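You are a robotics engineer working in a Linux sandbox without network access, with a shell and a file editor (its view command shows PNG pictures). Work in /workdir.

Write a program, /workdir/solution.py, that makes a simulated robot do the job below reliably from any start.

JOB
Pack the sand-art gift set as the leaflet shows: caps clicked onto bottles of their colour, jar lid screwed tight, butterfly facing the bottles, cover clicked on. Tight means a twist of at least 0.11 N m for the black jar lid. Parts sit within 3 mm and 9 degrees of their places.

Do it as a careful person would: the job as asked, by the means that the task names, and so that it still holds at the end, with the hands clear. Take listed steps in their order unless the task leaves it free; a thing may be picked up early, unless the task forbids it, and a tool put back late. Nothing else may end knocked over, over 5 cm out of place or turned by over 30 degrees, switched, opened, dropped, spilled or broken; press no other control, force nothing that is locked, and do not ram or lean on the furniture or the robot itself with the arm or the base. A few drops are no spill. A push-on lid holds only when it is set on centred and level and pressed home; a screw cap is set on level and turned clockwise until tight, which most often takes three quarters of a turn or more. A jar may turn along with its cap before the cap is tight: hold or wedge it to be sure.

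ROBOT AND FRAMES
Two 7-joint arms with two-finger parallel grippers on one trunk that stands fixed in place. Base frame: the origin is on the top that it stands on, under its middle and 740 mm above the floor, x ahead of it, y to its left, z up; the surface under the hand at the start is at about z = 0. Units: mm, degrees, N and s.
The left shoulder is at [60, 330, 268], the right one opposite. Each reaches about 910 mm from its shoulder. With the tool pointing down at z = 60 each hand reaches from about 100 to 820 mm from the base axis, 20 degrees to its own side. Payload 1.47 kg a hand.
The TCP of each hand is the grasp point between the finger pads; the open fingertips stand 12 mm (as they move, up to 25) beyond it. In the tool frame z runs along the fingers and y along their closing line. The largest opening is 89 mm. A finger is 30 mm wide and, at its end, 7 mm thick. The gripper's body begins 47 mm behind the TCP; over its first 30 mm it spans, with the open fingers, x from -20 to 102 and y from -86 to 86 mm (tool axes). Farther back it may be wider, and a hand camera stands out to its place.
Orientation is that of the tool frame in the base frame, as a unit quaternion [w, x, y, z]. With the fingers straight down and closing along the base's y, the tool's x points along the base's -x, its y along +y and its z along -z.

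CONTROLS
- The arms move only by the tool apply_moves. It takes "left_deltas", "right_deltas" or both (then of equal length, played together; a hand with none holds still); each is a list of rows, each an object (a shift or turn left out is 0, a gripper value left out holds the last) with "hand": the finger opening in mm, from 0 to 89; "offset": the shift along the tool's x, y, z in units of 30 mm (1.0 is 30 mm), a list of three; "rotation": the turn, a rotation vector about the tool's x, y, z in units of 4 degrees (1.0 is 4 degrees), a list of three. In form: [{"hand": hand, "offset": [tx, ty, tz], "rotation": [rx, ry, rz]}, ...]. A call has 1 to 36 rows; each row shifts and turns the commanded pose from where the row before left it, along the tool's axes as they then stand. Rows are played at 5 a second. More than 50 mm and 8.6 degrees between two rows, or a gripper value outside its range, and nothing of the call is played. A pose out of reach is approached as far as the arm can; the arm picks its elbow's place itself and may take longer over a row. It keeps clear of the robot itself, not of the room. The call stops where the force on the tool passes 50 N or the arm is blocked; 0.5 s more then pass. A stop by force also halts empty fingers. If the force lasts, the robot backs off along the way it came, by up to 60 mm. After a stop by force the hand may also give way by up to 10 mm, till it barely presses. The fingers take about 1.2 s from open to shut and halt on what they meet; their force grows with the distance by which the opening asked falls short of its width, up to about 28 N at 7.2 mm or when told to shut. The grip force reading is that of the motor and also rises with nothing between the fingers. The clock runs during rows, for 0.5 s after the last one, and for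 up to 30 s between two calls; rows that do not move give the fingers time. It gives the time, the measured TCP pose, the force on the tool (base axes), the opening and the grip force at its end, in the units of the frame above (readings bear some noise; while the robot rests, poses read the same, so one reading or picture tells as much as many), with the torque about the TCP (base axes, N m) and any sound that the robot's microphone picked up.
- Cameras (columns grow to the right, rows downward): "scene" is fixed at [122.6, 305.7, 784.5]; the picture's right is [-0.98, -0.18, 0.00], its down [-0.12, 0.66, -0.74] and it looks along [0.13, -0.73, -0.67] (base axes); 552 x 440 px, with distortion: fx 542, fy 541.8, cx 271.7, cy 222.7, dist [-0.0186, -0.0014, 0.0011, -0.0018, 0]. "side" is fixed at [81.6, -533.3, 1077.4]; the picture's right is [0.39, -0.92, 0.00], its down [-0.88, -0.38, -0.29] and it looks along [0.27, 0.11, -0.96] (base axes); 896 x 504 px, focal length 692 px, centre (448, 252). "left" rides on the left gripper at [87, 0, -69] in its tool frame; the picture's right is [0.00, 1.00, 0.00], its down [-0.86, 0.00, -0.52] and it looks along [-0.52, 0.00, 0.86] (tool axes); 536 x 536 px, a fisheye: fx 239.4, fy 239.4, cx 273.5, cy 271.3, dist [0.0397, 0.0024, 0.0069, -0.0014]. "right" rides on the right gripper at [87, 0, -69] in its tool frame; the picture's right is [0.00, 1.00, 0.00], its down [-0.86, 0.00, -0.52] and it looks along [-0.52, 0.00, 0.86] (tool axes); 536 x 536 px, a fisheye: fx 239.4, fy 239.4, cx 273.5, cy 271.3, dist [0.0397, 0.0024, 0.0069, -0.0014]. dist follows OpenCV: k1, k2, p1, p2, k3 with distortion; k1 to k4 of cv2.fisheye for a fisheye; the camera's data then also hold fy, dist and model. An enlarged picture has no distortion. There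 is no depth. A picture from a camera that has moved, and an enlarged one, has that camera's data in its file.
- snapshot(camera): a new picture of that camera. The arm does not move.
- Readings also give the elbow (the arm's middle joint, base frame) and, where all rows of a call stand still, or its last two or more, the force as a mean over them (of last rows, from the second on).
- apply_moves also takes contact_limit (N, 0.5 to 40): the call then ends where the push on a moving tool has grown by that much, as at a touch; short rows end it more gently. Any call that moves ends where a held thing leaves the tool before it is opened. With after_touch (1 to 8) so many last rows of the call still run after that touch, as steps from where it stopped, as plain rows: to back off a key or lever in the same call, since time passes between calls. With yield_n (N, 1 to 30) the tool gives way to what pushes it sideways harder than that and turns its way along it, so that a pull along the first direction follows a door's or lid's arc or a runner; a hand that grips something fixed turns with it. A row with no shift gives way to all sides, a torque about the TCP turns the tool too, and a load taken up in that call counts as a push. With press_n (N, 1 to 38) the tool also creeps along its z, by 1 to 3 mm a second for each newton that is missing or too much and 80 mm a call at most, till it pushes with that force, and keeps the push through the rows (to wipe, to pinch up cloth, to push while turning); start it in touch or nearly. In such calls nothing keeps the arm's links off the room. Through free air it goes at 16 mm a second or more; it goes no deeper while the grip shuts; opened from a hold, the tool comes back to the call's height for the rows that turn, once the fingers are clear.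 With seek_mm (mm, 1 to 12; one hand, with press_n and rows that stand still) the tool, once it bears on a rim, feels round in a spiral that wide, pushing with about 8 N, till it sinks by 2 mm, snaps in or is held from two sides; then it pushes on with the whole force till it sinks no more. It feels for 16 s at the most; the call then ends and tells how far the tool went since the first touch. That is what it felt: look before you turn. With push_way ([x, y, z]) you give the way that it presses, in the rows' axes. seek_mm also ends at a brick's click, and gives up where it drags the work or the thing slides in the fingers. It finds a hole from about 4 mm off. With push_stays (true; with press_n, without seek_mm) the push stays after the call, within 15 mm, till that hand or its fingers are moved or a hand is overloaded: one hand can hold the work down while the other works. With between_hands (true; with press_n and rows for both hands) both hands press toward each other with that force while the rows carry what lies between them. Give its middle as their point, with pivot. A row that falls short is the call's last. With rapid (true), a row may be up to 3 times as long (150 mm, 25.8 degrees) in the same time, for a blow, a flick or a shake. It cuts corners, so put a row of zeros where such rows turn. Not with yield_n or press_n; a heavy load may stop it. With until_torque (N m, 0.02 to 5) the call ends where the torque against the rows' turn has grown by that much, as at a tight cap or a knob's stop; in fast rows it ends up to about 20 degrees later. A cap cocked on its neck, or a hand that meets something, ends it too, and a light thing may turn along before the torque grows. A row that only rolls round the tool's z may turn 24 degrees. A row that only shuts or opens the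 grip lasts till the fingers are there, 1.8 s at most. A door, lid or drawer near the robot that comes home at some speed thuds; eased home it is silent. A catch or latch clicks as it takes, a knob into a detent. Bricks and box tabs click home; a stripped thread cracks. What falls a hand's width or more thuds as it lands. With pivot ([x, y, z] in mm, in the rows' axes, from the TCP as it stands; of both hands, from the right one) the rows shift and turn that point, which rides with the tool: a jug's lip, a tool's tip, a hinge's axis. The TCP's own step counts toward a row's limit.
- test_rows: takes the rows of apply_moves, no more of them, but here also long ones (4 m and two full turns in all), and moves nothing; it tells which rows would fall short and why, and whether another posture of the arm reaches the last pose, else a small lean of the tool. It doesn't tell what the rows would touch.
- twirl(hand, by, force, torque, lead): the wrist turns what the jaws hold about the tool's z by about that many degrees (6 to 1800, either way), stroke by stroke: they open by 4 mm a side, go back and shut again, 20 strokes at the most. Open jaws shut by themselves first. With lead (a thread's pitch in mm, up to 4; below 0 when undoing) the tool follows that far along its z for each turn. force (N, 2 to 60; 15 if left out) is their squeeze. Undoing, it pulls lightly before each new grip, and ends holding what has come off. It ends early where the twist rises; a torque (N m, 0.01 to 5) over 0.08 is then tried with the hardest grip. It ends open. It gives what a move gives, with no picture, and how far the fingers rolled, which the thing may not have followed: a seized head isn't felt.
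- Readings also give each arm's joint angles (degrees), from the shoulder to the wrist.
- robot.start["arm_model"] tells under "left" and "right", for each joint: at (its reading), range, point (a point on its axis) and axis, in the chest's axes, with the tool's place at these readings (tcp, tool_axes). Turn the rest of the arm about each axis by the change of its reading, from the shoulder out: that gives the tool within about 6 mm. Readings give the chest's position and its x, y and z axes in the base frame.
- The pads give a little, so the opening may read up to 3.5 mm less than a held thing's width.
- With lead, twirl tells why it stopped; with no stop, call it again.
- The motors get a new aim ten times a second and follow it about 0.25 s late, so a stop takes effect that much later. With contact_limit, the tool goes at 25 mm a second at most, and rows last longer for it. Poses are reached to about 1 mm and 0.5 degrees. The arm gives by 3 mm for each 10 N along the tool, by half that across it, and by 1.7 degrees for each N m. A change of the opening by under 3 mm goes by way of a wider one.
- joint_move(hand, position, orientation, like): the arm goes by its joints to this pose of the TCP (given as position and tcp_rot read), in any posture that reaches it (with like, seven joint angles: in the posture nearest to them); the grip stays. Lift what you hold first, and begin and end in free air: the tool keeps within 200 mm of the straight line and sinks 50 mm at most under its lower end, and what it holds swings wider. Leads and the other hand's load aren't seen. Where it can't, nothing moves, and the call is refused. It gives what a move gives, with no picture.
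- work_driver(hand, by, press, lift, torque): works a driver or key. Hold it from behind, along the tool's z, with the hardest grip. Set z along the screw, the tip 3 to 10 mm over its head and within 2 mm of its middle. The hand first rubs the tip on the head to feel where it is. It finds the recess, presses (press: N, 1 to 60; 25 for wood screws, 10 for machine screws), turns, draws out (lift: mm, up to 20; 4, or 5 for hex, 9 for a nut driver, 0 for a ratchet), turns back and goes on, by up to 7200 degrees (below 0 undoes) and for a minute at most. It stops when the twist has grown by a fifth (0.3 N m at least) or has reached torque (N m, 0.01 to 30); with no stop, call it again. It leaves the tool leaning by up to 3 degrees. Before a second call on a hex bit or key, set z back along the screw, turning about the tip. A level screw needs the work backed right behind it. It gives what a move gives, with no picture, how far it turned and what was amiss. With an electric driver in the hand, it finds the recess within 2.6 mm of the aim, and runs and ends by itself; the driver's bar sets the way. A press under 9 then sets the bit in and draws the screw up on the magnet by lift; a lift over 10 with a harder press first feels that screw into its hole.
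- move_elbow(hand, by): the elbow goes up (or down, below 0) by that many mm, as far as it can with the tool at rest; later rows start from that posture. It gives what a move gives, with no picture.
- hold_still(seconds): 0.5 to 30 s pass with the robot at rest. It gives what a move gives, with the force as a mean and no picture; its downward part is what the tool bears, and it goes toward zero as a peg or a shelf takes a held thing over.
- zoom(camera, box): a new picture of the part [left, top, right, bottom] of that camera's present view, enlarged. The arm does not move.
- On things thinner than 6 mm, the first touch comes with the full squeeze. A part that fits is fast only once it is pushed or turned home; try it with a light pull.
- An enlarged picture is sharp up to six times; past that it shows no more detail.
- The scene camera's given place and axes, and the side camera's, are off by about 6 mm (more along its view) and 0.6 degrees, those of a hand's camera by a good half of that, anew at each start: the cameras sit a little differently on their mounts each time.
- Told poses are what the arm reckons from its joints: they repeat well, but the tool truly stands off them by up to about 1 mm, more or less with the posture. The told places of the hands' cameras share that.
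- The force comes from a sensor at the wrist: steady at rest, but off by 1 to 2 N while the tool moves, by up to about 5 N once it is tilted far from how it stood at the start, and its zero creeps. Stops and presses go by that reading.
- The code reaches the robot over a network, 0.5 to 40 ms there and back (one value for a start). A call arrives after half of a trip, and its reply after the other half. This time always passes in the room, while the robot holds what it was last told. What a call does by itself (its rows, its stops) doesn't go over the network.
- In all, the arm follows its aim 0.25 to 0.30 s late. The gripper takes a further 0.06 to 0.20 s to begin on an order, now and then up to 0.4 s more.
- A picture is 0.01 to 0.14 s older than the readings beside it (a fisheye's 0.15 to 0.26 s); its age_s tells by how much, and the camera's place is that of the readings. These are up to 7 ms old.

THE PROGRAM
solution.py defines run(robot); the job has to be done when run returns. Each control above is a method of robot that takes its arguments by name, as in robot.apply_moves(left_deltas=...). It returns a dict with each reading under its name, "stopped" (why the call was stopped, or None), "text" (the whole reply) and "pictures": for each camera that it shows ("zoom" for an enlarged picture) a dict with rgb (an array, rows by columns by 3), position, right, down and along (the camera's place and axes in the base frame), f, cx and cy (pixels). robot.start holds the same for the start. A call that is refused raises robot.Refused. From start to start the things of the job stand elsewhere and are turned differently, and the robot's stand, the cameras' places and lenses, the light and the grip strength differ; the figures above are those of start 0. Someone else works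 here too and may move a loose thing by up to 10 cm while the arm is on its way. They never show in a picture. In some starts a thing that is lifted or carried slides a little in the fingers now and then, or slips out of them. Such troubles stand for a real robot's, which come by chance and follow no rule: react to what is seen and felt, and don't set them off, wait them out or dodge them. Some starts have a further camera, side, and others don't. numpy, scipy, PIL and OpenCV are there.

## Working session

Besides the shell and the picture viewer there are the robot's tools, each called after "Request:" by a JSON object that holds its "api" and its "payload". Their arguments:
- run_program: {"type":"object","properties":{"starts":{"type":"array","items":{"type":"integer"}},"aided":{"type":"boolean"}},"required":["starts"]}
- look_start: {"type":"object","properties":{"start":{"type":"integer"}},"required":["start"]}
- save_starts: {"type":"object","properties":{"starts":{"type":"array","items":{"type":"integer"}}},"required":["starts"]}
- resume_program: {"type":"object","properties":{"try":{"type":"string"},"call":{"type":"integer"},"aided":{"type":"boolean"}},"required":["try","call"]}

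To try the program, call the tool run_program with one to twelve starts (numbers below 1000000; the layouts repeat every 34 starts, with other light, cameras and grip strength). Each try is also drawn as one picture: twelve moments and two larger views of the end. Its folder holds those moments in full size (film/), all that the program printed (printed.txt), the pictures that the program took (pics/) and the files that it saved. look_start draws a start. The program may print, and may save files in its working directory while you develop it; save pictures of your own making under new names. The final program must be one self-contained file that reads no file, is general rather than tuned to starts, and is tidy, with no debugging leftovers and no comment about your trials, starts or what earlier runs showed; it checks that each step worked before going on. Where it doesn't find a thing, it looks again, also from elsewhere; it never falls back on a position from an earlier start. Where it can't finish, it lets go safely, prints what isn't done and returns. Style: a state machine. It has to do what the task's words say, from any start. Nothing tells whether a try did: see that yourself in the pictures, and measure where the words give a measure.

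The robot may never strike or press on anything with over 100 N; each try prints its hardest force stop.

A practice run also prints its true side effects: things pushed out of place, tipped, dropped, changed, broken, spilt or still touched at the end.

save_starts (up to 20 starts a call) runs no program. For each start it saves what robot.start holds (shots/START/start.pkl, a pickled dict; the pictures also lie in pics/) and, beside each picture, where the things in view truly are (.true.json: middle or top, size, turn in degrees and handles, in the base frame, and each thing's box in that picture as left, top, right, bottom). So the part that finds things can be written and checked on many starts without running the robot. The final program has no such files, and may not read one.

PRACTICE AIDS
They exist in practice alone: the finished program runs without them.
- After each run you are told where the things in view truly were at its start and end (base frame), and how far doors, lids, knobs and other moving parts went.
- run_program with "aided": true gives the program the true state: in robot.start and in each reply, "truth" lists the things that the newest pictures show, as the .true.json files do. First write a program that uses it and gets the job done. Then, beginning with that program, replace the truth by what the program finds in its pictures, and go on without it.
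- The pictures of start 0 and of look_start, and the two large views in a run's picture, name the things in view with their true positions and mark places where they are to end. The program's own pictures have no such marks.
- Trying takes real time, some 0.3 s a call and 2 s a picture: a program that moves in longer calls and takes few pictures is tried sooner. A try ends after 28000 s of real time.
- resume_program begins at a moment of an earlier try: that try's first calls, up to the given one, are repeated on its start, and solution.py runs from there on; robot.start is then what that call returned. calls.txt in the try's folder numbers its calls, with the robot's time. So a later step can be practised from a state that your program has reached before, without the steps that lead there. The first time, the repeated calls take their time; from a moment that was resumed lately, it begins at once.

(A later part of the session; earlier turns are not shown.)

```bash
cd /workdir && cat src/00_head.py src/10_geometry.py src/20_body.py
```

```text
"""Packs the sand-art gift set in the leaflet's order."""
from collections import namedtuple
from functools import cached_property, lru_cache
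from itertools import product

import cv2
import numpy as np
from scipy import ndimage
from scipy.optimize import least_squares
from scipy.spatial.transform import Rotation
# ---------------------------------------------------------------- geometry

X, Y, UP = np.eye(3)
DOWN = np.diag([-1.0, 1.0, -1.0])


def unit(v):
    v = np.asarray(v, float)
    return v / np.maximum(np.linalg.norm(v, axis=-1, keepdims=True), 1e-12)


def spin(axis, degrees):
    """Rotation matrices about coordinate axis 0, 1 or 2, for one angle or an array of them."""
    a = np.radians(np.asarray(degrees, float))
    i, j = (axis + 1) % 3, (axis + 2) % 3
    m = np.zeros(a.shape + (3, 3))
    m[..., axis, axis] = 1
    m[..., i, i] = m[..., j, j] = np.cos(a)
    m[..., j, i] = np.sin(a)
    m[..., i, j] = -np.sin(a)
    return m


def turn(vector):
    """The rotation matrix of a rotation vector in degrees."""
    return Rotation.from_rotvec(vector, degrees=True).as_matrix()


def turn_of(matrix):
    return Rotation.from_matrix(matrix).as_rotvec(degrees=True)


def angle_between(a, b):
    return np.degrees(np.arccos(np.clip(np.sum(unit(a) * unit(b), -1), -1, 1)))


def shortest_turn(a, b):
    """The smallest rotation that takes direction a to direction b."""
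    return turn(unit(np.cross(a, b)) * angle_between(a, b))


def frame_along(axis):
    """A rotation whose third column is the axis."""
    side = unit(np.cross(axis, X if abs(axis[0]) < 0.8 else Y))
    return np.column_stack([side, np.cross(axis, side), axis])


def heading(degrees):
    return spin(2, degrees)[..., 0]


def tool_axes(yaw, pitch=0.0):
    """Fingers down, turned by yaw; a positive pitch raises the camera's side."""
    return spin(2, yaw) @ DOWN @ spin(1, pitch)


class Pose:
    """A place and an orientation."""

    def __init__(self, p, R=np.eye(3)):
        self.p, self.R = np.array(p, float), np.array(R, float)

    def __matmul__(self, other):
        return Pose(self.at(other.p), self.R @ other.R)

    def __add__(self, shift):
        return Pose(self.p + shift, self.R)

    def at(self, points):
        return self.p + np.asarray(points, float) @ self.R.T

    def local(self, points):
        return (np.asarray(points, float) - self.p) @ self.R

    def inverse(self):
        return Pose(-self.p @ self.R, self.R.T)

    @property
    def axis(self):
        return self.R[:, 2]

    @property
    def tilt(self):
        return angle_between(self.axis, UP)


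class Solid:
    """An obstacle: a box, or a cylinder about its z axis."""

    def __init__(self, pose, low, high, is_round=False):
        low, high = np.array(low, float), np.array(high, float)
        self.pose = Pose(pose.at((low + high) / 2), pose.R)
        self.half, self.is_round = (high - low) / 2, is_round

    @classmethod
    def cylinder(cls, pose, radius, z0, z1):
        return cls(pose, (-radius, -radius, z0), (radius, radius, z1), True)

    def distance(self, points):
        q = np.abs(self.pose.local(points))
        if self.is_round:
            d = np.stack([np.hypot(q[..., 0], q[..., 1]), q[..., 2]], -1) - self.half[1:]
        else:
            d = q - self.half
        return np.sqrt(np.sum(np.maximum(d, 0) ** 2, -1)) + np.minimum(d.max(-1), 0)

    def hides(self, eye, points):
        """For which points the line of sight from the eye passes through the solid."""
        start = self.pose.local(eye)
        way = self.pose.local(points) - start + 1e-9
        ends = np.stack([(-self.half - start) / way, (self.half - start) / way])
        enter, leave = ends.min(0).max(-1), ends.max(0).min(-1)
        if self.is_round:
            a, b = np.sum(way[..., :2] ** 2, -1), way[..., :2] @ start[:2]
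            root = np.sqrt(np.maximum(b * b - a * (start[:2] @ start[:2] - self.half[0] ** 2), 0))
            enter, leave = np.maximum(enter, (-b - root) / a), np.minimum(leave, (-b + root) / a)
        return (enter < leave) & (leave > 0) & (enter < 0.995)


def clearance(centres, radii, solids):
    """The least gap between each set of balls (the last but one axis) and the solids."""
    gap = np.full(centres.shape[:-2], 200.0)
    flat = centres.reshape(-1, 3)
    low, high = flat.min(0), flat.max(0)
    middle, reach = (low + high) / 2, np.linalg.norm(high - low) / 2 + radii.max() + 40
    for solid in solids:
        if solid.distance(middle) < reach:
            gap = np.minimum(gap, (solid.distance(centres) - radii).min(-1))
    return gap
# ---------------------------------------------------------------- the robot's body

SHOULDERS = {"left": np.array([60.0, 330.0, 268.0]), "right": np.array([60.0, -330.0, 268.0])}
JOINT_SIGNS = {"left": np.array([-1, 1, -1, 1, -1, 1, -1]), "right": np.ones(7)}
JOINT_LOW = np.array([-175, -116, -175, -3, -175, -95, -175])
JOINT_HIGH = np.array([175, 118, 175, 181, 175, 178, 175])
LINK_OFFSETS = np.array([(0, 0, 0), (0, 0, 0), (0, 0, 293), (52.5, 0, 0), (-77.5, 0, 342.5),
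                         (0, 0, 0), (-76, 0, 97), (0, 0, 150)], float)
LINK_CAPSULES = [  # link, the path of its middle line, radius
    (1, [(0, 0, 0), (0, 82, 0), (0, 82, 105), (0, 0, 105)], 53),
    (1, [(0, 0, 140), (0, 0, 220)], 46),
    (2, [(0, 0, -55), (52, 8, 0), (52, -40, 0)], 47),
    (3, [(0, -80, 0), (-77, -78, 85), (-77, 0, 85)], 46),
    (3, [(-77, 0, 120), (-77, 0, 180)], 41),
    (4, [(0, -12, -140), (0, -56, -80), (0, -56, -35)], 36),
    (5, [(0, -54, 0), (0, 16, 0)], 40),
    (5, [(-38, 0, 0), (-76, 0, 0), (-76, 0, 85)], 43),
]
FULLY_OPEN = 89.0
CAMERA_MOUNT = Pose((86.7, 0, -69.3), spin(1, -31.1) @ spin(2, 90))


def link_balls():
    balls = []
    for link, path, radius in LINK_CAPSULES:
        path = np.array(path, float)
        balls.append((link, *path[0], radius))
        for a, b in zip(path, path[1:]):
            steps = int(np.ceil(np.linalg.norm(b - a) / 42))
            balls += [(link, *(a + (b - a) * (k + 1) / steps), radius) for k in range(steps)]
    balls = np.array(balls)
    return balls[:, 0].astype(int), balls[:, 1:4], balls[:, 4]


BALL_LINKS, BALL_CENTRES, BALL_RADII = link_balls()


def fingertip(width):
    """How far the fingertips stand beyond the TCP at this opening."""
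    return np.sqrt(55 ** 2 - (width / 2 - 9) ** 2) - 30


def hand_balls(width):
    """Balls (x, y, z, radius) that cover the gripper, in the tool frame."""
    tip, half = fingertip(width), width / 2
    knuckle = np.array([0, np.interp(width, [0, 25, 50, 89], [43, 54, 65, 78]),
                        np.interp(width, [0, 25, 50, 89], [-42, -48, -54, -68])])
    pin = np.array([0, half + 9, tip - 47])
    finger = [(x, half + 3.5, tip - z, 3.5) for x in (-12, -4, 4, 12) for z in (3.3, 11, 20, 34)]
    finger += [(x, half + y, tip - 0.3, 0.3) for x in (-14.7, 14.7) for y in (0.3, 6.7)]
    finger += [(x, half + 7, tip - z, 6) for x in (-3, 3) for z in (16, 30)]
    finger += [(*(pin + x * X), 10) for x in (-5, 5)] + [(*(pin + knuckle) / 2, 10), (*knuckle, 11)]
    side = finger + [(x, y, -55, 10) for x in (-11, 21) for y in (14, 42)]
    side += [(4, 22, -88, 31), (0, 12, -125, 38), (-46, 7, -91, 12), (-46, 7, -110, 12)]
    middle = [(0, 0, -160, 39), (0, -42, -165, 12), (91, 0, -82, 21), (68, 0, -101, 9), (50, 0, -112, 9)]
    side = np.array(side, float)
    return np.vstack([side, side * [1, -1, 1, 1], middle])


def hand_solids(tool, width):
    """Boxes that cover what the hand's camera sees of the hand."""
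    tip, half = fingertip(width), width / 2
    boxes = [((-20, -95, -140), (36, 95, -44))]
    for side in (-1, 1):
        for x, y0, y1, z0, z1 in ((17, half - 1, half + 9, tip - 44, tip + 2),
                                  (11, half, half + 16, tip - 44, tip - 8),
                                  (17, max(half - 20, 0), half + 45, -50, tip - 38)):
            boxes.append(((-x, min(side * y0, side * y1), z0), (x, max(side * y0, side * y1), z1)))
    return [Solid(tool, *box) for box in boxes]


def link_frames(side, q):
    """Origins and axes of the seven links and the tool, for rows of joint angles."""
    q = np.atleast_2d(q) * JOINT_SIGNS[side]
    p, R = np.tile(SHOULDERS[side], (len(q), 1)), np.tile(np.eye(3), (len(q), 1, 1))
    origins, axes = [], []
    for i, offset in enumerate(LINK_OFFSETS):
        p = p + R @ offset
        R = R @ (spin(2, 180) if i == 7 else spin(2 - i % 2, q[:, i]))
        origins.append(p)
        axes.append(R)
    return np.stack(origins, 1), np.stack(axes, 1)


def tool_pose(side, q):
    origins, axes = link_frames(side, q)
    return Pose(origins[0, 7], axes[0, 7])


def body_balls(side, q, carried):
    """Centres of the arm's balls, and of the balls that ride with the tool."""
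    origins, axes = link_frames(side, q)
    centres = BALL_CENTRES * [1, JOINT_SIGNS[side][0], 1]
    arm = origins[:, BALL_LINKS] + np.einsum("nbij,bj->nbi", axes[:, BALL_LINKS], centres)
    hand = origins[:, 7, None] + carried[:, :3] @ axes[:, 7].transpose(0, 2, 1)
    return arm, hand


def postures(side, pose, step=4.0):
    """The joint angles that put the tool at the pose, sampled over the last joint."""
    q7 = np.arange(-170.0, 171.0, step)
    R6 = pose.R @ spin(2, 180 - q7)
    wrist = pose.at(-LINK_OFFSETS[7]) - R6 @ LINK_OFFSETS[6] - SHOULDERS[side]
    upper, fore = LINK_OFFSETS[2] + LINK_OFFSETS[3], LINK_OFFSETS[4]
    cosine = (np.sum(wrist ** 2, 1) - upper @ upper - fore @ fore) / (
        2 * np.linalg.norm(upper) * np.linalg.norm(fore))
    u = unit(wrist)
    ux, uz = np.sum(u * R6[..., 0], 1), np.sum(u * R6[..., 2], 1)
    found = []
    with np.errstate(invalid="ignore", divide="ignore"):
        q4 = np.degrees(np.arccos(cosine) + np.arctan2(upper[0], upper[2]) - np.arctan2(fore[0], fore[2]))
        v = unit(spin(1, -q4) @ upper + fore)
        for flip in (1, -1):
            q6 = -np.degrees(np.arctan2(ux, uz) + flip * np.arccos(v[:, 2] / np.hypot(ux, uz)))
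            R5 = R6 @ spin(1, -q6)
            z = R5[..., 2]
            x = (u - v[:, 2:] * z) / v[:, :1]
            R4 = np.stack([x, np.cross(z, x), z], -1)
            q5 = np.degrees(np.arctan2(np.sum(R4[..., 1] * R5[..., 0], 1), np.sum(x * R5[..., 0], 1)))
            R3 = R4 @ spin(1, -q4)
            for s in (1, -1):
                q1, q2, q3 = np.degrees([np.arctan2(s * R3[:, 1, 2], s * R3[:, 0, 2]),
                                         s * np.arccos(R3[:, 2, 2]),
                                         np.arctan2(s * R3[:, 2, 1], -s * R3[:, 2, 0])])
                found.append(np.column_stack([q1, q2, q3, q4, q5, (q6 + 180) % 360 - 180, q7]))
    q = np.vstack(found) * JOINT_SIGNS[side]
    return q[np.all((q > JOINT_LOW + 4) & (q < JOINT_HIGH - 1), 1)]


def follow(side, q, pose, steps=3):
    """Where rows of joint angles end up when the tool goes to a nearby pose with the least motion."""
    q = np.array(q, float, ndmin=2)
    for k in range(steps + 2):
        origins, axes = link_frames(side, q)
        spins = np.stack([axes[:, i, :, 2 - i % 2] for i in range(7)], 1) * JOINT_SIGNS[side][:, None]
        jacobian = np.concatenate([np.cross(spins, origins[:, 7:] - origins[:, :7]) / 300, spins], 2)
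        error = np.hstack([(pose.p - origins[:, 7]) / 300,
                           np.radians(turn_of(pose.R @ axes[:, 7].transpose(0, 2, 1)))])
        gram = jacobian.transpose(0, 2, 1) @ jacobian + 1e-4 * np.eye(6)
        change = (jacobian @ np.linalg.solve(gram, error[..., None]))[..., 0]
        q += np.degrees(change) / max(steps - k, 1)
    return q


def self_gap(side, arm, hand, radii):
    """The least gap between parts of one arm that can meet."""
    def between(a, ra, b, rb):
        square = np.sum(a * a, 2)[:, :, None] + np.sum(b * b, 2)[:, None] - 2 * a @ b.transpose(0, 2, 1)
        return (np.sqrt(np.maximum(square, 0)) - ra[:, None] - rb).min((1, 2))

    near, fore, far = BALL_LINKS <= 1, (BALL_LINKS == 3) | (BALL_LINKS == 4), BALL_LINKS >= 4
    foot = Pose(SHOULDERS[side] * [1, 1, 0])
    column = [Solid.cylinder(foot, 48, 0, 268), Solid.cylinder(foot, 64, 0, 16),
              Solid(foot, (-100, -30, 0), (0, 30, 60))]
    moving = np.concatenate([arm[:, BALL_LINKS >= 2], hand], 1)
    return np.min([
        clearance(moving, np.append(BALL_RADII[BALL_LINKS >= 2], radii), column),
        between(np.concatenate([arm[:, far], hand], 1), np.append(BALL_RADII[far], radii),
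                arm[:, near], BALL_RADII[near]),
        between(hand, radii, arm[:, fore], BALL_RADII[fore])], 0)
```

```bash
cd /workdir && cat src/30_motion.py src/40_views.py
```

```text
# ---------------------------------------------------------------- planning and moving


class Trouble(Exception):
    """A step did not work."""


class Space:
    """The room that one arm has, with a given opening and load."""

    def __init__(self, side, solids, width, load=()):
        self.side, self.solids = side, solids
        self.carried = np.vstack([hand_balls(width), np.reshape(load, (-1, 4))])

    def hand_gap(self, poses):
        p, R = np.array([o.p for o in poses]), np.array([o.R for o in poses])
        centres = p[:, None] + self.carried[:, :3] @ R.transpose(0, 2, 1)
        return clearance(centres, self.carried[:, 3], self.solids)

    def gaps(self, q):
        """What the links and the hand have to spare, for rows of joint angles."""
        arm, hand = body_balls(self.side, q, self.carried)
        links = np.minimum(clearance(arm, BALL_RADII, self.solids) - LINK_MARGIN,
                           self_gap(self.side, arm, hand, self.carried[:, 3]) - SELF_MARGIN)
        return links, clearance(hand, self.carried[:, 3], self.solids)

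    def slack(self, q):
        links, hand = self.gaps(q)
        return np.minimum(links, hand - TRAVEL_MARGIN)

    def best_posture(self, pose, near, onward=()):
        """A posture for the pose from which straight moves also reach the onward poses, and its cost."""
        q = postures(self.side, pose)
        cost = (np.linalg.norm((q - near) * JOINT_WEIGHTS, axis=1) * 0.25
                + np.linalg.norm(np.maximum(np.abs(q) - EASY_ANGLES, 0), axis=1))
        order = np.argsort(cost)[:48]
        q, cost, end = q[order], cost[order], q[order]
        spare = self.gaps(q)[0] if len(q) else np.zeros(0)
        for goal in onward:
            q, cost, end, spare = (a[spare > 0] for a in (q, cost, end, spare))
            if not len(q):
                break
            end = follow(self.side, end, goal)
            inside = np.all((end > JOINT_LOW + 2) & (end < JOINT_HIGH - 1), 1)
            inside &= np.linalg.norm(link_frames(self.side, end)[0][:, 7] - goal.p, axis=1) < 1
            spare = np.where(inside, np.minimum(spare, self.gaps(end)[0]), -1)
        if not np.any(spare > 0):
            return None, np.inf
        cost = np.where(spare > 0, cost + 2 * np.maximum(20 - spare, 0), np.inf)
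        return q[np.argmin(cost)], cost.min()

    def route(self, start, goal, rng):
        """Postures that lead from start to goal along free straight lines in joint space."""
        ends = np.array([start, goal])
        tight = np.minimum(self.slack(ends) - 1, 0)

        def free(a, b):
            q = np.linspace(a, b, int(np.abs(b - a).max() / 1.5) + 2)
            near_end = np.abs(q[:, None] - ends).max(2) < 12
            least = np.where(near_end, tight, 0).min(1)
            return np.all(self.slack(q[::6]) > least[::6]) and np.all(self.slack(q) > least)

        if free(*ends):
            return [goal]
        trees = [([start], [None]), ([goal], [None])]
        for k in range(700):
            nodes, parents = trees[k % 2]
            centre = start + (goal - start) * rng.random()
            aim = np.clip(centre + rng.normal(0, 12 + k / 5, 7), JOINT_LOW + 5, JOINT_HIGH - 5)
            i = np.argmin(np.linalg.norm(np.array(nodes) - aim, axis=1))
            new = nodes[i] + (aim - nodes[i]) * min(1, 35 / np.abs(aim - nodes[i]).max())
            if self.slack(new)[0] < 0 or not free(nodes[i], new):
                continue
            nodes.append(new)
            parents.append(i)
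            others = trees[1 - k % 2][0]
            j = np.argmin(np.linalg.norm(np.array(others) - new, axis=1))
            if free(new, others[j]):
                tips = (len(nodes) - 1, j) if k % 2 == 0 else (j, len(nodes) - 1)
                path = branch(*trees[0], tips[0])[::-1] + branch(*trees[1], tips[1])
                return shortened(path, free)
        raise Trouble("no free way for the arm")


LINK_MARGIN, SELF_MARGIN, TRAVEL_MARGIN = 10.0, 6.0, 16.0
JOINT_WEIGHTS = np.array([1, 1, 1, 1, 0.7, 0.7, 0.35])
EASY_ANGLES = np.array([70, 60, 25, 165, 25, 120, 150])


def branch(nodes, parents, i):
    path = []
    while i is not None:
        path.append(nodes[i])
        i = parents[i]
    return path


def shortened(path, free):
    i, kept = 0, []
    while i < len(path) - 1:
        i = next(j for j in range(len(path) - 1, i, -1) if j == i + 1 or free(path[i], path[j]))
        kept.append(path[i])
    return kept


class Arm:
    """One arm: its latest readings and its moves."""

    def __init__(self, robot, side):
        self.robot, self.side = robot, side
        self.rng = np.random.default_rng(0)
        self.mount_error = np.zeros(6)
        self.read(robot.start)
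        self.aim = self.pose
        self.first_view = self.view_in(robot.start, side)

    def read(self, reply):
        def value(name):
            return np.array(reply[f"{self.side}_{name}"], float)

        self.pose = Pose(value("position"), Rotation.from_quat(np.roll(value("tcp_rot"), -1)).as_matrix())
        self.force, self.torque, self.q = value("contact_force"), value("torque"), value("joint angles")
        self.width, self.squeeze = float(value("gripper_width")), float(value("grip_force"))
        self.stopped, self.text = reply.get("stopped"), reply["text"]

    def solids(self):
        """Cylinders that cover the arm as it stands."""
        centres = body_balls(self.side, self.q, np.zeros((1, 4)))[0][0]
        return ([Solid.cylinder(Pose(p), r, -r, r) for p, r in zip(centres[::2], BALL_RADII[::2] + 12)]
                + [Solid.cylinder(self.pose, 112, -170, 30),
                   Solid.cylinder(Pose(SHOULDERS[self.side]), 64, -SHOULDERS[self.side][2], 0)])

    def rows_to(self, goal, step, degrees=8.0):
        """Rows that take the commanded pose straight to the goal."""
        shift, twist = goal.p - self.aim.p, turn_of(self.aim.R.T @ goal.R)
        n = int(max(1, np.ceil(np.linalg.norm(shift) / step), np.ceil(np.linalg.norm(twist) / degrees)))
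        return [{"offset": (shift @ self.aim.R @ turn(twist * k / n) / n / 30).tolist(),
                 "rotation": (twist / n / 4).tolist()} for k in range(n)]

    def play(self, rows, **options):
        self.read(self.robot.apply_moves(**{self.side + "_deltas": rows}, **options))

    def line(self, goal, step=25.0, **options):
        """Moves the tool straight to the goal. Tells whether it got there without a stop."""
        rows = self.rows_to(goal, step)
        for k in range(0, len(rows), 36):
            self.play(rows[k:k + 36], **options)
            if self.stopped or "out of reach" in self.text:
                self.aim = self.pose
                return False
        self.aim = goal
        return True

    def grip(self, width):
        self.play([{"hand": float(np.clip(width, 0, FULLY_OPEN))}])

    def rest(self, seconds=0.5):
        self.read(self.robot.hold_still(seconds=seconds))

    def view_in(self, reply, name):
        return View(reply["pictures"][name], self.pose.p, self.width, self.mount_error)

    def snapshot(self):
        return self.view_in(self.robot.snapshot(camera=self.side), self.side)

    def zoom(self, target, radius):
        """An enlarged view of a ball round the target."""
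        lens, local = self.first_view, camera_on(self.pose, self.mount_error).local(target)
        half = np.clip(lens.focal[0] * radius / np.linalg.norm(local), 45, 150)
        middle = np.clip(lens.project(lens.pose.at(local)), half + 1, len(lens.rgb) - half - 1)
        box = np.round(np.append(middle - half, middle + half)).astype(int).tolist()
        return self.view_in(self.robot.zoom(camera=self.side, box=box), "zoom")

    def travel(self, goal, space):
        """Takes the arm to a posture through free air."""
        for _ in range(4):
            if all(self.hop_to(q) for q in space.route(self.q, goal, self.rng)):
                return
        raise Trouble("the arm does not get there")

    def hop_to(self, goal):
        start = self.q
        for q in np.linspace(start, goal, int(np.max(np.abs(goal - start) * JOINT_WEIGHTS) / 55) + 2)[1:]:
            pose = tool_pose(self.side, q)
            try:
                self.read(self.robot.joint_move(
                    hand=self.side, position=pose.p.tolist(), like=q.tolist(),
                    orientation=np.roll(Rotation.from_matrix(pose.R).as_quat(), 1).tolist()))
            except self.robot.Refused:
                return False
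            self.aim = self.pose if self.stopped else pose
            if self.stopped:
                raise Trouble("the arm met something on its way")
        return True
# ---------------------------------------------------------------- pictures

IMAGE_CIRCLE = 270


def camera_on(tool, mount_error):
    return tool @ CAMERA_MOUNT @ Pose(mount_error[:3], turn(mount_error[3:]))


def in_sight(eye, points, solids):
    clear = np.ones(np.shape(points)[:-1], bool)
    for solid in solids:
        clear &= ~solid.hides(eye, points)
    return clear


class View:
    """A picture from a hand's camera. Its place follows from the tool's and the mounting error."""

    def __init__(self, picture, position, width, mount_error):
        self.rgb = picture["rgb"].astype(np.float32)
        axes = np.column_stack([picture["right"], picture["down"], picture["along"]])
        self.tool = Pose(position, Rotation.from_matrix(axes).as_matrix() @ CAMERA_MOUNT.R.T)
        self.pose = camera_on(self.tool, mount_error)
        self.hand = hand_solids(self.tool, width)
        self.focal = np.array([picture["f"], picture.get("fy", picture["f"])])
        self.centre = np.array([picture["cx"], picture["cy"]])
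        self.bend = picture["dist"] if picture.get("model") == "fisheye" else None

    def sees(self, points, solids=()):
        """Which points lie in the picture, hidden neither by the hand nor by the solids."""
        pixels = self.project(points)
        inside = np.all((pixels > 4) & (pixels < len(self.rgb) - 4), -1)
        if self.bend is not None:
            inside &= np.linalg.norm(pixels - self.centre, axis=-1) < IMAGE_CIRCLE
        return inside & in_sight(self.pose.p, points, [*self.hand, *solids])

    def stretch(self, angle):
        return 1 + sum(k * angle ** (2 * i + 2) for i, k in enumerate(self.bend))

    def project(self, points):
        q = self.pose.local(points)
        if self.bend is None:
            return q[..., :2] / np.maximum(q[..., 2:], 1e-3) * self.focal + self.centre
        off_axis = np.maximum(np.hypot(q[..., :1], q[..., 1:2]), 1e-9)
        angle = np.arctan2(off_axis, q[..., 2:])
        return q[..., :2] / off_axis * angle * self.stretch(angle) * self.focal + self.centre

    def rays(self, pixels):
        flat = (np.asarray(pixels, float) - self.centre) / self.focal
        if self.bend is None:
            return unit(np.concatenate([flat, np.ones_like(flat[..., :1])], -1)) @ self.pose.R.T
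        angle = bent = np.linalg.norm(flat, axis=-1, keepdims=True)
        for _ in range(6):
            angle = bent / self.stretch(angle)
        return np.concatenate([unit(flat) * np.sin(angle), np.cos(angle)], -1) @ self.pose.R.T

    def on_level(self, pixels, z):
        rays = self.rays(pixels)
        return self.pose.p + rays * (z - self.pose.p[2]) / rays[..., 2:]

    def colours(self, pixels, image=None):
        """The picture's values at these pixels; zero outside it."""
        image = self.rgb if image is None else image
        flat = np.reshape(pixels, (-1, 2)).astype(np.float32)
        rows = np.vstack([flat, np.zeros((-len(flat) % 256, 2), np.float32)]).reshape(-1, 256, 2)
        values = cv2.remap(image, rows, None, cv2.INTER_LINEAR).reshape((-1,) + image.shape[2:])
        return values[:len(flat)].reshape(np.shape(pixels)[:-1] + image.shape[2:])
```

```bash
cd /workdir && cat src/45_shapes.py src/48_fitting.py src/50_room.py
```

```text
# ---------------------------------------------------------------- the shapes of the parts

Hold = namedtuple("Hold", "pose width cost")  # the part's pose in the tool frame, and the fingers' opening


class Turned:
    """A part that is round about its z axis.

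    Each ring is (z, radius, paint up to the next ring). The fingers take it within the band. It can
    rest at the tilts in rests, and it rights itself when it is let go leaning by up to lean degrees.
    """

    spins = np.arange(0, 360, 15)

    def __init__(self, rings, band, rests, grooves=(), lean=0, steepest=60):
        self.z, self.r = (np.array([ring[k] for ring in rings], float) for k in (0, 1))
        self.paints = [ring[2] for ring in rings[:-1]]
        self.normals = unit(np.column_stack([np.diff(self.z), -np.diff(self.r)]))
        self.height, self.radius = self.z[-1], self.r.max()
        self.band, self.rests, self.grooves, self.lean, self.steepest = band, rests, grooves, lean, steepest
        self.middle = np.array([0, 0, self.height / 2])

    def radius_at(self, z):
        return np.interp(z, self.z + np.arange(len(self.z)) * 1e-6, self.r, -1, -1)

    def solids(self, pose):
        """Cylinders that cover it; nothing may pass under the overhang of an upright part."""
        rises = np.nonzero(np.diff(self.z) > 0)[0]
        radii = np.maximum(self.r[rises], self.r[rises + 1])
        if pose.tilt < 10:
            radii = np.maximum.accumulate(radii[::-1])[::-1]
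        return [Solid.cylinder(pose, r, self.z[rises[radii == r][0]], self.z[rises[radii == r][-1] + 1])
                for r in np.unique(radii)]

    def balls(self):
        zs = np.linspace(self.radius / 2, self.height - self.radius / 2, 5)
        return np.array([(0, 0, z, self.radius) for z in zs])

    @cached_property
    def holds(self):
        """The ways to hold it, the best first: by its side at any pitch, or by its two ends."""
        low, high = self.band
        width = 2 * self.radius_at((low + high) / 2)
        tip, zs, rims = fingertip(width), np.arange(0, self.height, 0.5) + 0.25, self.rims()
        in_band, wider = (zs > low) & (zs < high), 2 * self.radius_at(zs) > width + 1
        wanted, step = min(high - low - 1, 20), 1.5 if high - low < 20 else 3
        found = []
        for pitch, across in product(range(-170, 181, 10), np.arange(-15, 15.1, step)):
            R = tool_axes(0, pitch)
            for along in np.arange(low - 21, high + 21, step):
                pose = Pose(np.array([across, 0, along]) - R[:, 2] * (tip - 6), R).inverse()
                x, _, z = pose.at(zs[:, None] * UP).T
                inset = np.minimum(15 - np.abs(x), tip - z)
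                held = in_band & (inset > 2) & (z > tip - 38)
                outline = pose.at(rims)
                if (held.sum() < 8 or np.any(wider & (inset > -6))
                        or np.any((np.abs(outline[:, 0]) < 24) & (outline[:, 2] < tip - 42))):
                    continue
                cost = (40 * max(1 - held.sum() / 2 / wanted, 0) + 4 * max(7 - inset[held].max(), 0)
                        + 0.4 * abs(x[held].mean()) + 0.2 * abs(zs[held].mean() - self.height / 2))
                found.append(Hold(pose, width, cost))
        if 90 in self.rests and not wider.any():
            for side, across, depth in product((-1, 1), range(-9, 10, 3), (5, 8)):
                R = np.column_stack([side * Y, side * UP, X])
                place = self.middle + R @ (across, 0, depth - fingertip(self.height))
                found.append(Hold(Pose(place, R).inverse(), self.height, 40 + abs(across) - depth))
        return sorted(found, key=lambda hold: hold.cost)

    def fit_to_seat(self, hold):
        """Whether it can be brought home in this hold: by its side, and leaning little enough."""
        pitch = angle_between(hold.pose.axis, -UP)
        centred = self.steepest > 0 or abs(hold.pose.p[0]) < 0.1
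        return abs(hold.pose.axis[1]) < 0.5 and pitch < self.steepest + 1 and centred

    def rims(self, count=16):
        """Points round all rings."""
        around = heading(np.arange(count) * 360 / count)
        return (self.r[:, None, None] * around + self.z[:, None, None] * UP).reshape(-1, 3)

    def skin(self, spacing):
        """Points spread over the surface, their normals times their areas, and their paints."""
        points, normals, paints = [], [], []
        for i, (outward, upward) in enumerate(self.normals):
            length = np.hypot(self.z[i + 1] - self.z[i], self.r[i + 1] - self.r[i])
            rows = int(np.ceil(length / spacing))
            for k in range(rows):
                z, r = (a[i] + (a[i + 1] - a[i]) * (k + 0.5) / rows for a in (self.z, self.r))
                count = max(int(2 * np.pi * r / spacing), 3)
                around = heading((np.arange(count) + k / 2) * 360 / count)
                points.append(r * around + z * UP)
                normals.append((outward * around + upward * UP) * length / rows * 2 * np.pi * r / count)
                paints += [self.paints[i]] * count
        return np.vstack(points), np.vstack(normals), np.array(paints)

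    def edges(self, eye):
        """Points and directions of the edges that show from the eye, all in the part's frame."""
        away, bearing = np.hypot(*eye[:2]), np.degrees(np.arctan2(eye[1], eye[0]))
        points, directions = [], []
        for i, (outward, upward) in enumerate(self.normals):
            lean = self.r[i] * outward - upward * (eye[2] - self.z[i])
            if abs(lean) < outward * away and self.z[i + 1] - self.z[i] > 2:
                for side in (-1, 1):
                    out = heading(bearing + side * np.degrees(np.arccos(lean / outward / away)))
                    a, b = (self.r[j] * out + self.z[j] * UP for j in (i, i + 1))
                    points.append(np.linspace(a, b, int(np.linalg.norm(b - a) / 1.5) + 2)[1:-1])
                    directions.append(np.tile(unit(b - a), (len(points[-1]), 1)))
            if i:
                ring, along = circle((0, 0, self.z[i]), self.r[i])
                sight = unit(eye - ring)
                facing = [n[0] * np.sum(unit(ring * [1, 1, 0]) * sight, 1) + n[1] * sight[:, 2] > 0
                          for n in self.normals[i - 1:i + 1]]
                marked = self.paints[i] != self.paints[i - 1] or self.normals[i] @ self.normals[i - 1] < 0.4
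                shows = facing[0] | facing[1] if marked else facing[0] ^ facing[1]
                points.append(ring[shows])
                directions.append(along[shows])
        for z, r in self.grooves:
            if (eye[2] - z) * (z - self.height / 2) > 0:
                for pile, new in zip((points, directions), circle((0, 0, z), r)):
                    pile.append(new)
        points, directions = np.vstack(points), np.vstack(directions)
        path = points[:, None] + unit(eye - points)[:, None] * np.arange(1.5, 60, 2)[:, None]
        shows = np.all(np.hypot(path[..., 0], path[..., 1]) > self.radius_at(path[..., 2]) - 0.3, 1)
        return points[shows], directions[shows]


def circle(centre, radius):
    angles = np.linspace(0, 360, int(radius * 4) + 4, endpoint=False)
    return np.array(centre) + radius * heading(angles), heading(angles + 90)


BOTTLE = Turned([(0, 0, "own"), (0, 12.5, "own"), (1.5, 14, "own"), (37, 14, "white"), (40, 14, "white"),
                 (44, 11.3, "white"), (44, 7.4, "white"), (51.5, 7.4, "white"), (53, 6.2, "foil"), (53, 0, "")],
                band=(2, 40), rests=(0, 90), lean=8)
CAP = Turned([(0, 0, "own"), (0, 11, "own"), (13, 11, "own"), (15.5, 4, "own"), (25, 2.2, "own"), (25, 0, "")],
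             band=(0, 13), rests=(0, 90, 127), grooves=[(0, 7.8)], lean=30, steepest=20)
JAR = Turned([(0, 0, "own"), (0, 17.3, "own"), (1.5, 19, "own"), (34, 19, "own"), (34, 15.8, "white"),
              (42, 15.5, "foil"), (42, 0, "")], band=(2, 34), rests=(0, 90, 180), lean=15)
LID = Turned([(0, 0, "own"), (0, 20.2, "own"), (11.3, 20.2, "own"), (12, 19.5, "own"), (12, 0, "")],
             band=(0, 11.5), rests=(0, 90, 180), lean=30, steepest=0)
FUNNEL = Turned([(0, 0, "own"), (0, 6.3, "own"), (12, 6.3, "own"), (12, 11, "own"),
                 (15, 11, "own"), (35, 20, "own"), (44, 20, "own"), (44, 0, "")],
                band=(35, 44), rests=(0, 68, 180), grooves=[(44, 18)])
TUBE = Turned([(0, 0, "own"), (0, 8, "own"), (1, 9, "own"), (60, 9, "white"), (68, 9, "white"),
               (68, 0, "")], band=(2, 68), rests=(0, 90))
BRUSH = Turned([(0, 0, "own"), (0, 6.4, "own"), (41, 6.4, "foil"), (52, 6.6, "bristles"), (64, 8, "bristles"),
                (70, 4.5, "bristles"), (70, 0, "")], band=(2, 52), rests=(0, 91))
# ---------------------------------------------------------------- fitting shapes to pictures


def edge_strengths(view, pixels, across):
    """How sharply the colour changes at even steps across each edge point."""
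    colours = view.colours(pixels[:, None] + across[:, None] * EDGE_STEPS[:, None])
    level = colours.mean(-1, keepdims=True)
    shade = np.concatenate([level, 2 * (colours - level)], -1) / (level.mean(1, keepdims=True) + 40)
    strength = np.linalg.norm(ndimage.gaussian_filter1d(shade, 1.5, axis=1, order=1), axis=-1)
    return np.maximum(strength - 0.7 * ndimage.uniform_filter1d(strength, 13, axis=1), 0)


EDGE_STEPS = np.linspace(-1, 1, 61)


def fit_edges(views, shape, place, spread, reach=6.0, rounds=4, solids=()):
    """Finds the numbers x for which the shape, at place(x, view), lies on the edges in the views.

    Each number is thought to be zero within its spread. Also gives the share of edges that were found.
    """
    spread = np.array(spread, float)
    x, share = np.zeros(len(spread)), 0.0
    for span in np.geomspace(reach, 1.8, rounds):
        slopes, strengths = [], []
        for view in views:
            pose = place(x, view)
            points, directions = shape.edges(pose.local(view.pose.p))
            shown = view.sees(pose.at(points), solids)
            points, directions = points[shown], directions[shown]
            if len(points) < 10:
                continue
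            pixels = view.project(pose.at(points))
            normals = unit(view.project(pose.at(points + 0.1 * directions)) - pixels)[:, ::-1] * [1, -1]
            scale = view.focal[0] / np.linalg.norm(pose.at(points) - view.pose.p, axis=1, keepdims=True)
            moved = [view.project(place(x + 0.01 * step, view).at(points)) for step in np.eye(len(x))]
            slopes.append(np.sum((moved - pixels) * normals, -1).T / scale / 0.01)
            strengths.append(edge_strengths(view, pixels, normals * scale * span))
        if not slopes:
            return x, 0.0
        slopes, strengths, offsets = np.vstack(slopes), np.vstack(strengths), EDGE_STEPS * span
        strengths = (strengths / (strengths + 0.02)) ** 2
        change = np.zeros(len(x))
        for blur in np.geomspace(span / 2.5, span / 8, 14):
            near = strengths * np.exp(-0.5 * ((offsets - (slopes @ change)[:, None]) / blur) ** 2)
            mass = near.sum(1)
            weights, aims = mass / (mass + 0.15), near @ offsets / (mass + 1e-9)
            prior = np.diag((2 * blur / spread) ** 2)
            change = np.linalg.solve(slopes.T * weights @ slopes + prior, slopes.T @ (weights * aims) - prior @ x)
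        x, share = x + change, np.mean(near.max(1) > 0.02)
    return x, share
# ---------------------------------------------------------------- the work place, in the tray's frame

COLOURS = ["red", "yellow", "green", "blue", "pink"]
MAT_TOP, TRAY_TOP, WELL_FLOOR = 12.2, 34.0, 18.0
MAT = ((-209, -321, 0), (98, 361, MAT_TOP))
WELLS = {colour: (20, 76 - 38 * i, 14.7) for i, colour in enumerate(COLOURS)}
WELLS.update(jar=(-40, 70, 19.7), funnel=(-40, 10, 7.1), tube=(-40, -38, 9.7), brush=(-40, -78, 7.1))
DOTS = [(-3, WELLS[colour][1], 5) for colour in COLOURS]
SLOT = ((49, -60), (63, 60))
RINGS = [(-145, -12.5, 13.5), (-145, 62.5, 17), (-145, 137.5, 15)]


class Room:
    """What stands fixed round the tray. The tray's frame lies under its middle, level with the table."""

    def __init__(self, tray):
        self.tray = tray
        self.table = Solid(tray, (-900, -1500, -300), (900, 1500, 0))
        self.mat = Solid(tray, *MAT)
        self.insert = Solid(tray, (-70, -100, 0), (70, 100, TRAY_TOP))
        self.brackets = Solid(tray, (-84, -114, 0), (84, 114, 24))
        self.rings = [Solid.cylinder(tray + tray.R @ (x, y, 0), r, 0, MAT_TOP + 17) for x, y, r in RINGS]
        self.holder = Solid(tray, (-159, 216, 0), (-131, 299, MAT_TOP + 20))
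        self.leaflet = Solid(tray @ Pose((113, 0, 0), spin(1, 30)), (0, -196, 0), (70, 227, 320))
        self.bins = [Solid(tray, (-215, 388, 0), (-15, 700, 40)), Solid(tray, (-15, 455, 0), (200, 700, 40))]
        self.walls = [Solid(tray, (-900, -900, -300), (900, -337, 2000)),
                      Solid(tray, (330, -900, -300), (900, 1500, 2000))]
        self.stand = [Solid(Pose((0, 0, 0)), (-120, -50, 0), (80, 50, 190)),
                      Solid(Pose((0, 0, 0)), (-160, -35, 0), (0, 35, 950))]
        self.grounds = [self.table, self.mat]
        self.furniture = [self.insert, self.brackets, *self.rings, self.holder, self.leaflet,
                          *self.bins, *self.walls, *self.stand]

    def floor(self, points):
        """The height of the table or the mat under the points."""
        p = self.tray.local(points)[..., :2]
        return self.tray.p[2] + MAT_TOP * np.all((p > MAT[0][:2]) & (p < MAT[1][:2]), -1)


class TrayTop:
    """The holes and dots in the tray's top."""

    def edges(self, eye):
        circles = [circle((x, y, TRAY_TOP), r) for x, y, r in [*WELLS.values(), *DOTS]]
        return [np.vstack(part) for part in zip(*circles)]

    def picture(self, points):
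        x, y = points[..., 0], points[..., 1]
        bright = (np.abs(x) < 70) & (np.abs(y) < 100)
        bright &= ~np.all((points[..., :2] > SLOT[0]) & (points[..., :2] < SLOT[1]), -1)
        for well in WELLS.values():
            bright &= np.hypot(x - well[0], y - well[1]) > well[2]
        return cv2.GaussianBlur(bright.astype(np.float32), (0, 0), 1)


def level_grid(low, high, z, step):
    xs, ys = (np.arange(low[k], high[k] + step / 2, step) for k in (0, 1))
    return np.stack(np.broadcast_arrays(xs[:, None], ys, z), -1)


def spot_tray(view):
    """How well the tray's top matches in this view, and where."""
    grid, patch = level_grid((150, -700), (700, 200), TRAY_TOP, 2), level_grid((-76, -106), (76, 106), 0, 2)
    grey = np.log(view.colours(view.project(grid)).mean(-1) + 10)
    found = []
    for yaw in range(-12, 13, 4):
        match = cv2.matchTemplate(grey, TrayTop().picture(patch @ spin(2, yaw)), cv2.TM_CCOEFF_NORMED)
        i, j = np.unravel_index(np.argmax(match), match.shape)
        middle = grid[i + len(patch) // 2, j + patch.shape[1] // 2]
        found.append((match[i, j], Pose(middle * [1, 1, 0], spin(2, yaw))))
    return max(found, key=lambda pair: pair[0])


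def calibrate(views, tray):
    """The camera's mounting error, the tray's place and the share of edges found, from views of the tray."""
    def shifted(x):
        return Pose(tray.p + x[6:9], spin(2, x[9]) @ tray.R)

    def place(x, view):
        return view.pose @ camera_on(view.tool, x[:6]).inverse() @ shifted(x)

    x, share = fit_edges(views, TrayTop(), place, [5, 5, 8, 0.6, 0.6, 0.6, 20, 20, 0.15, 4], reach=10, rounds=7)
    return x[:6], shifted(x), share
```

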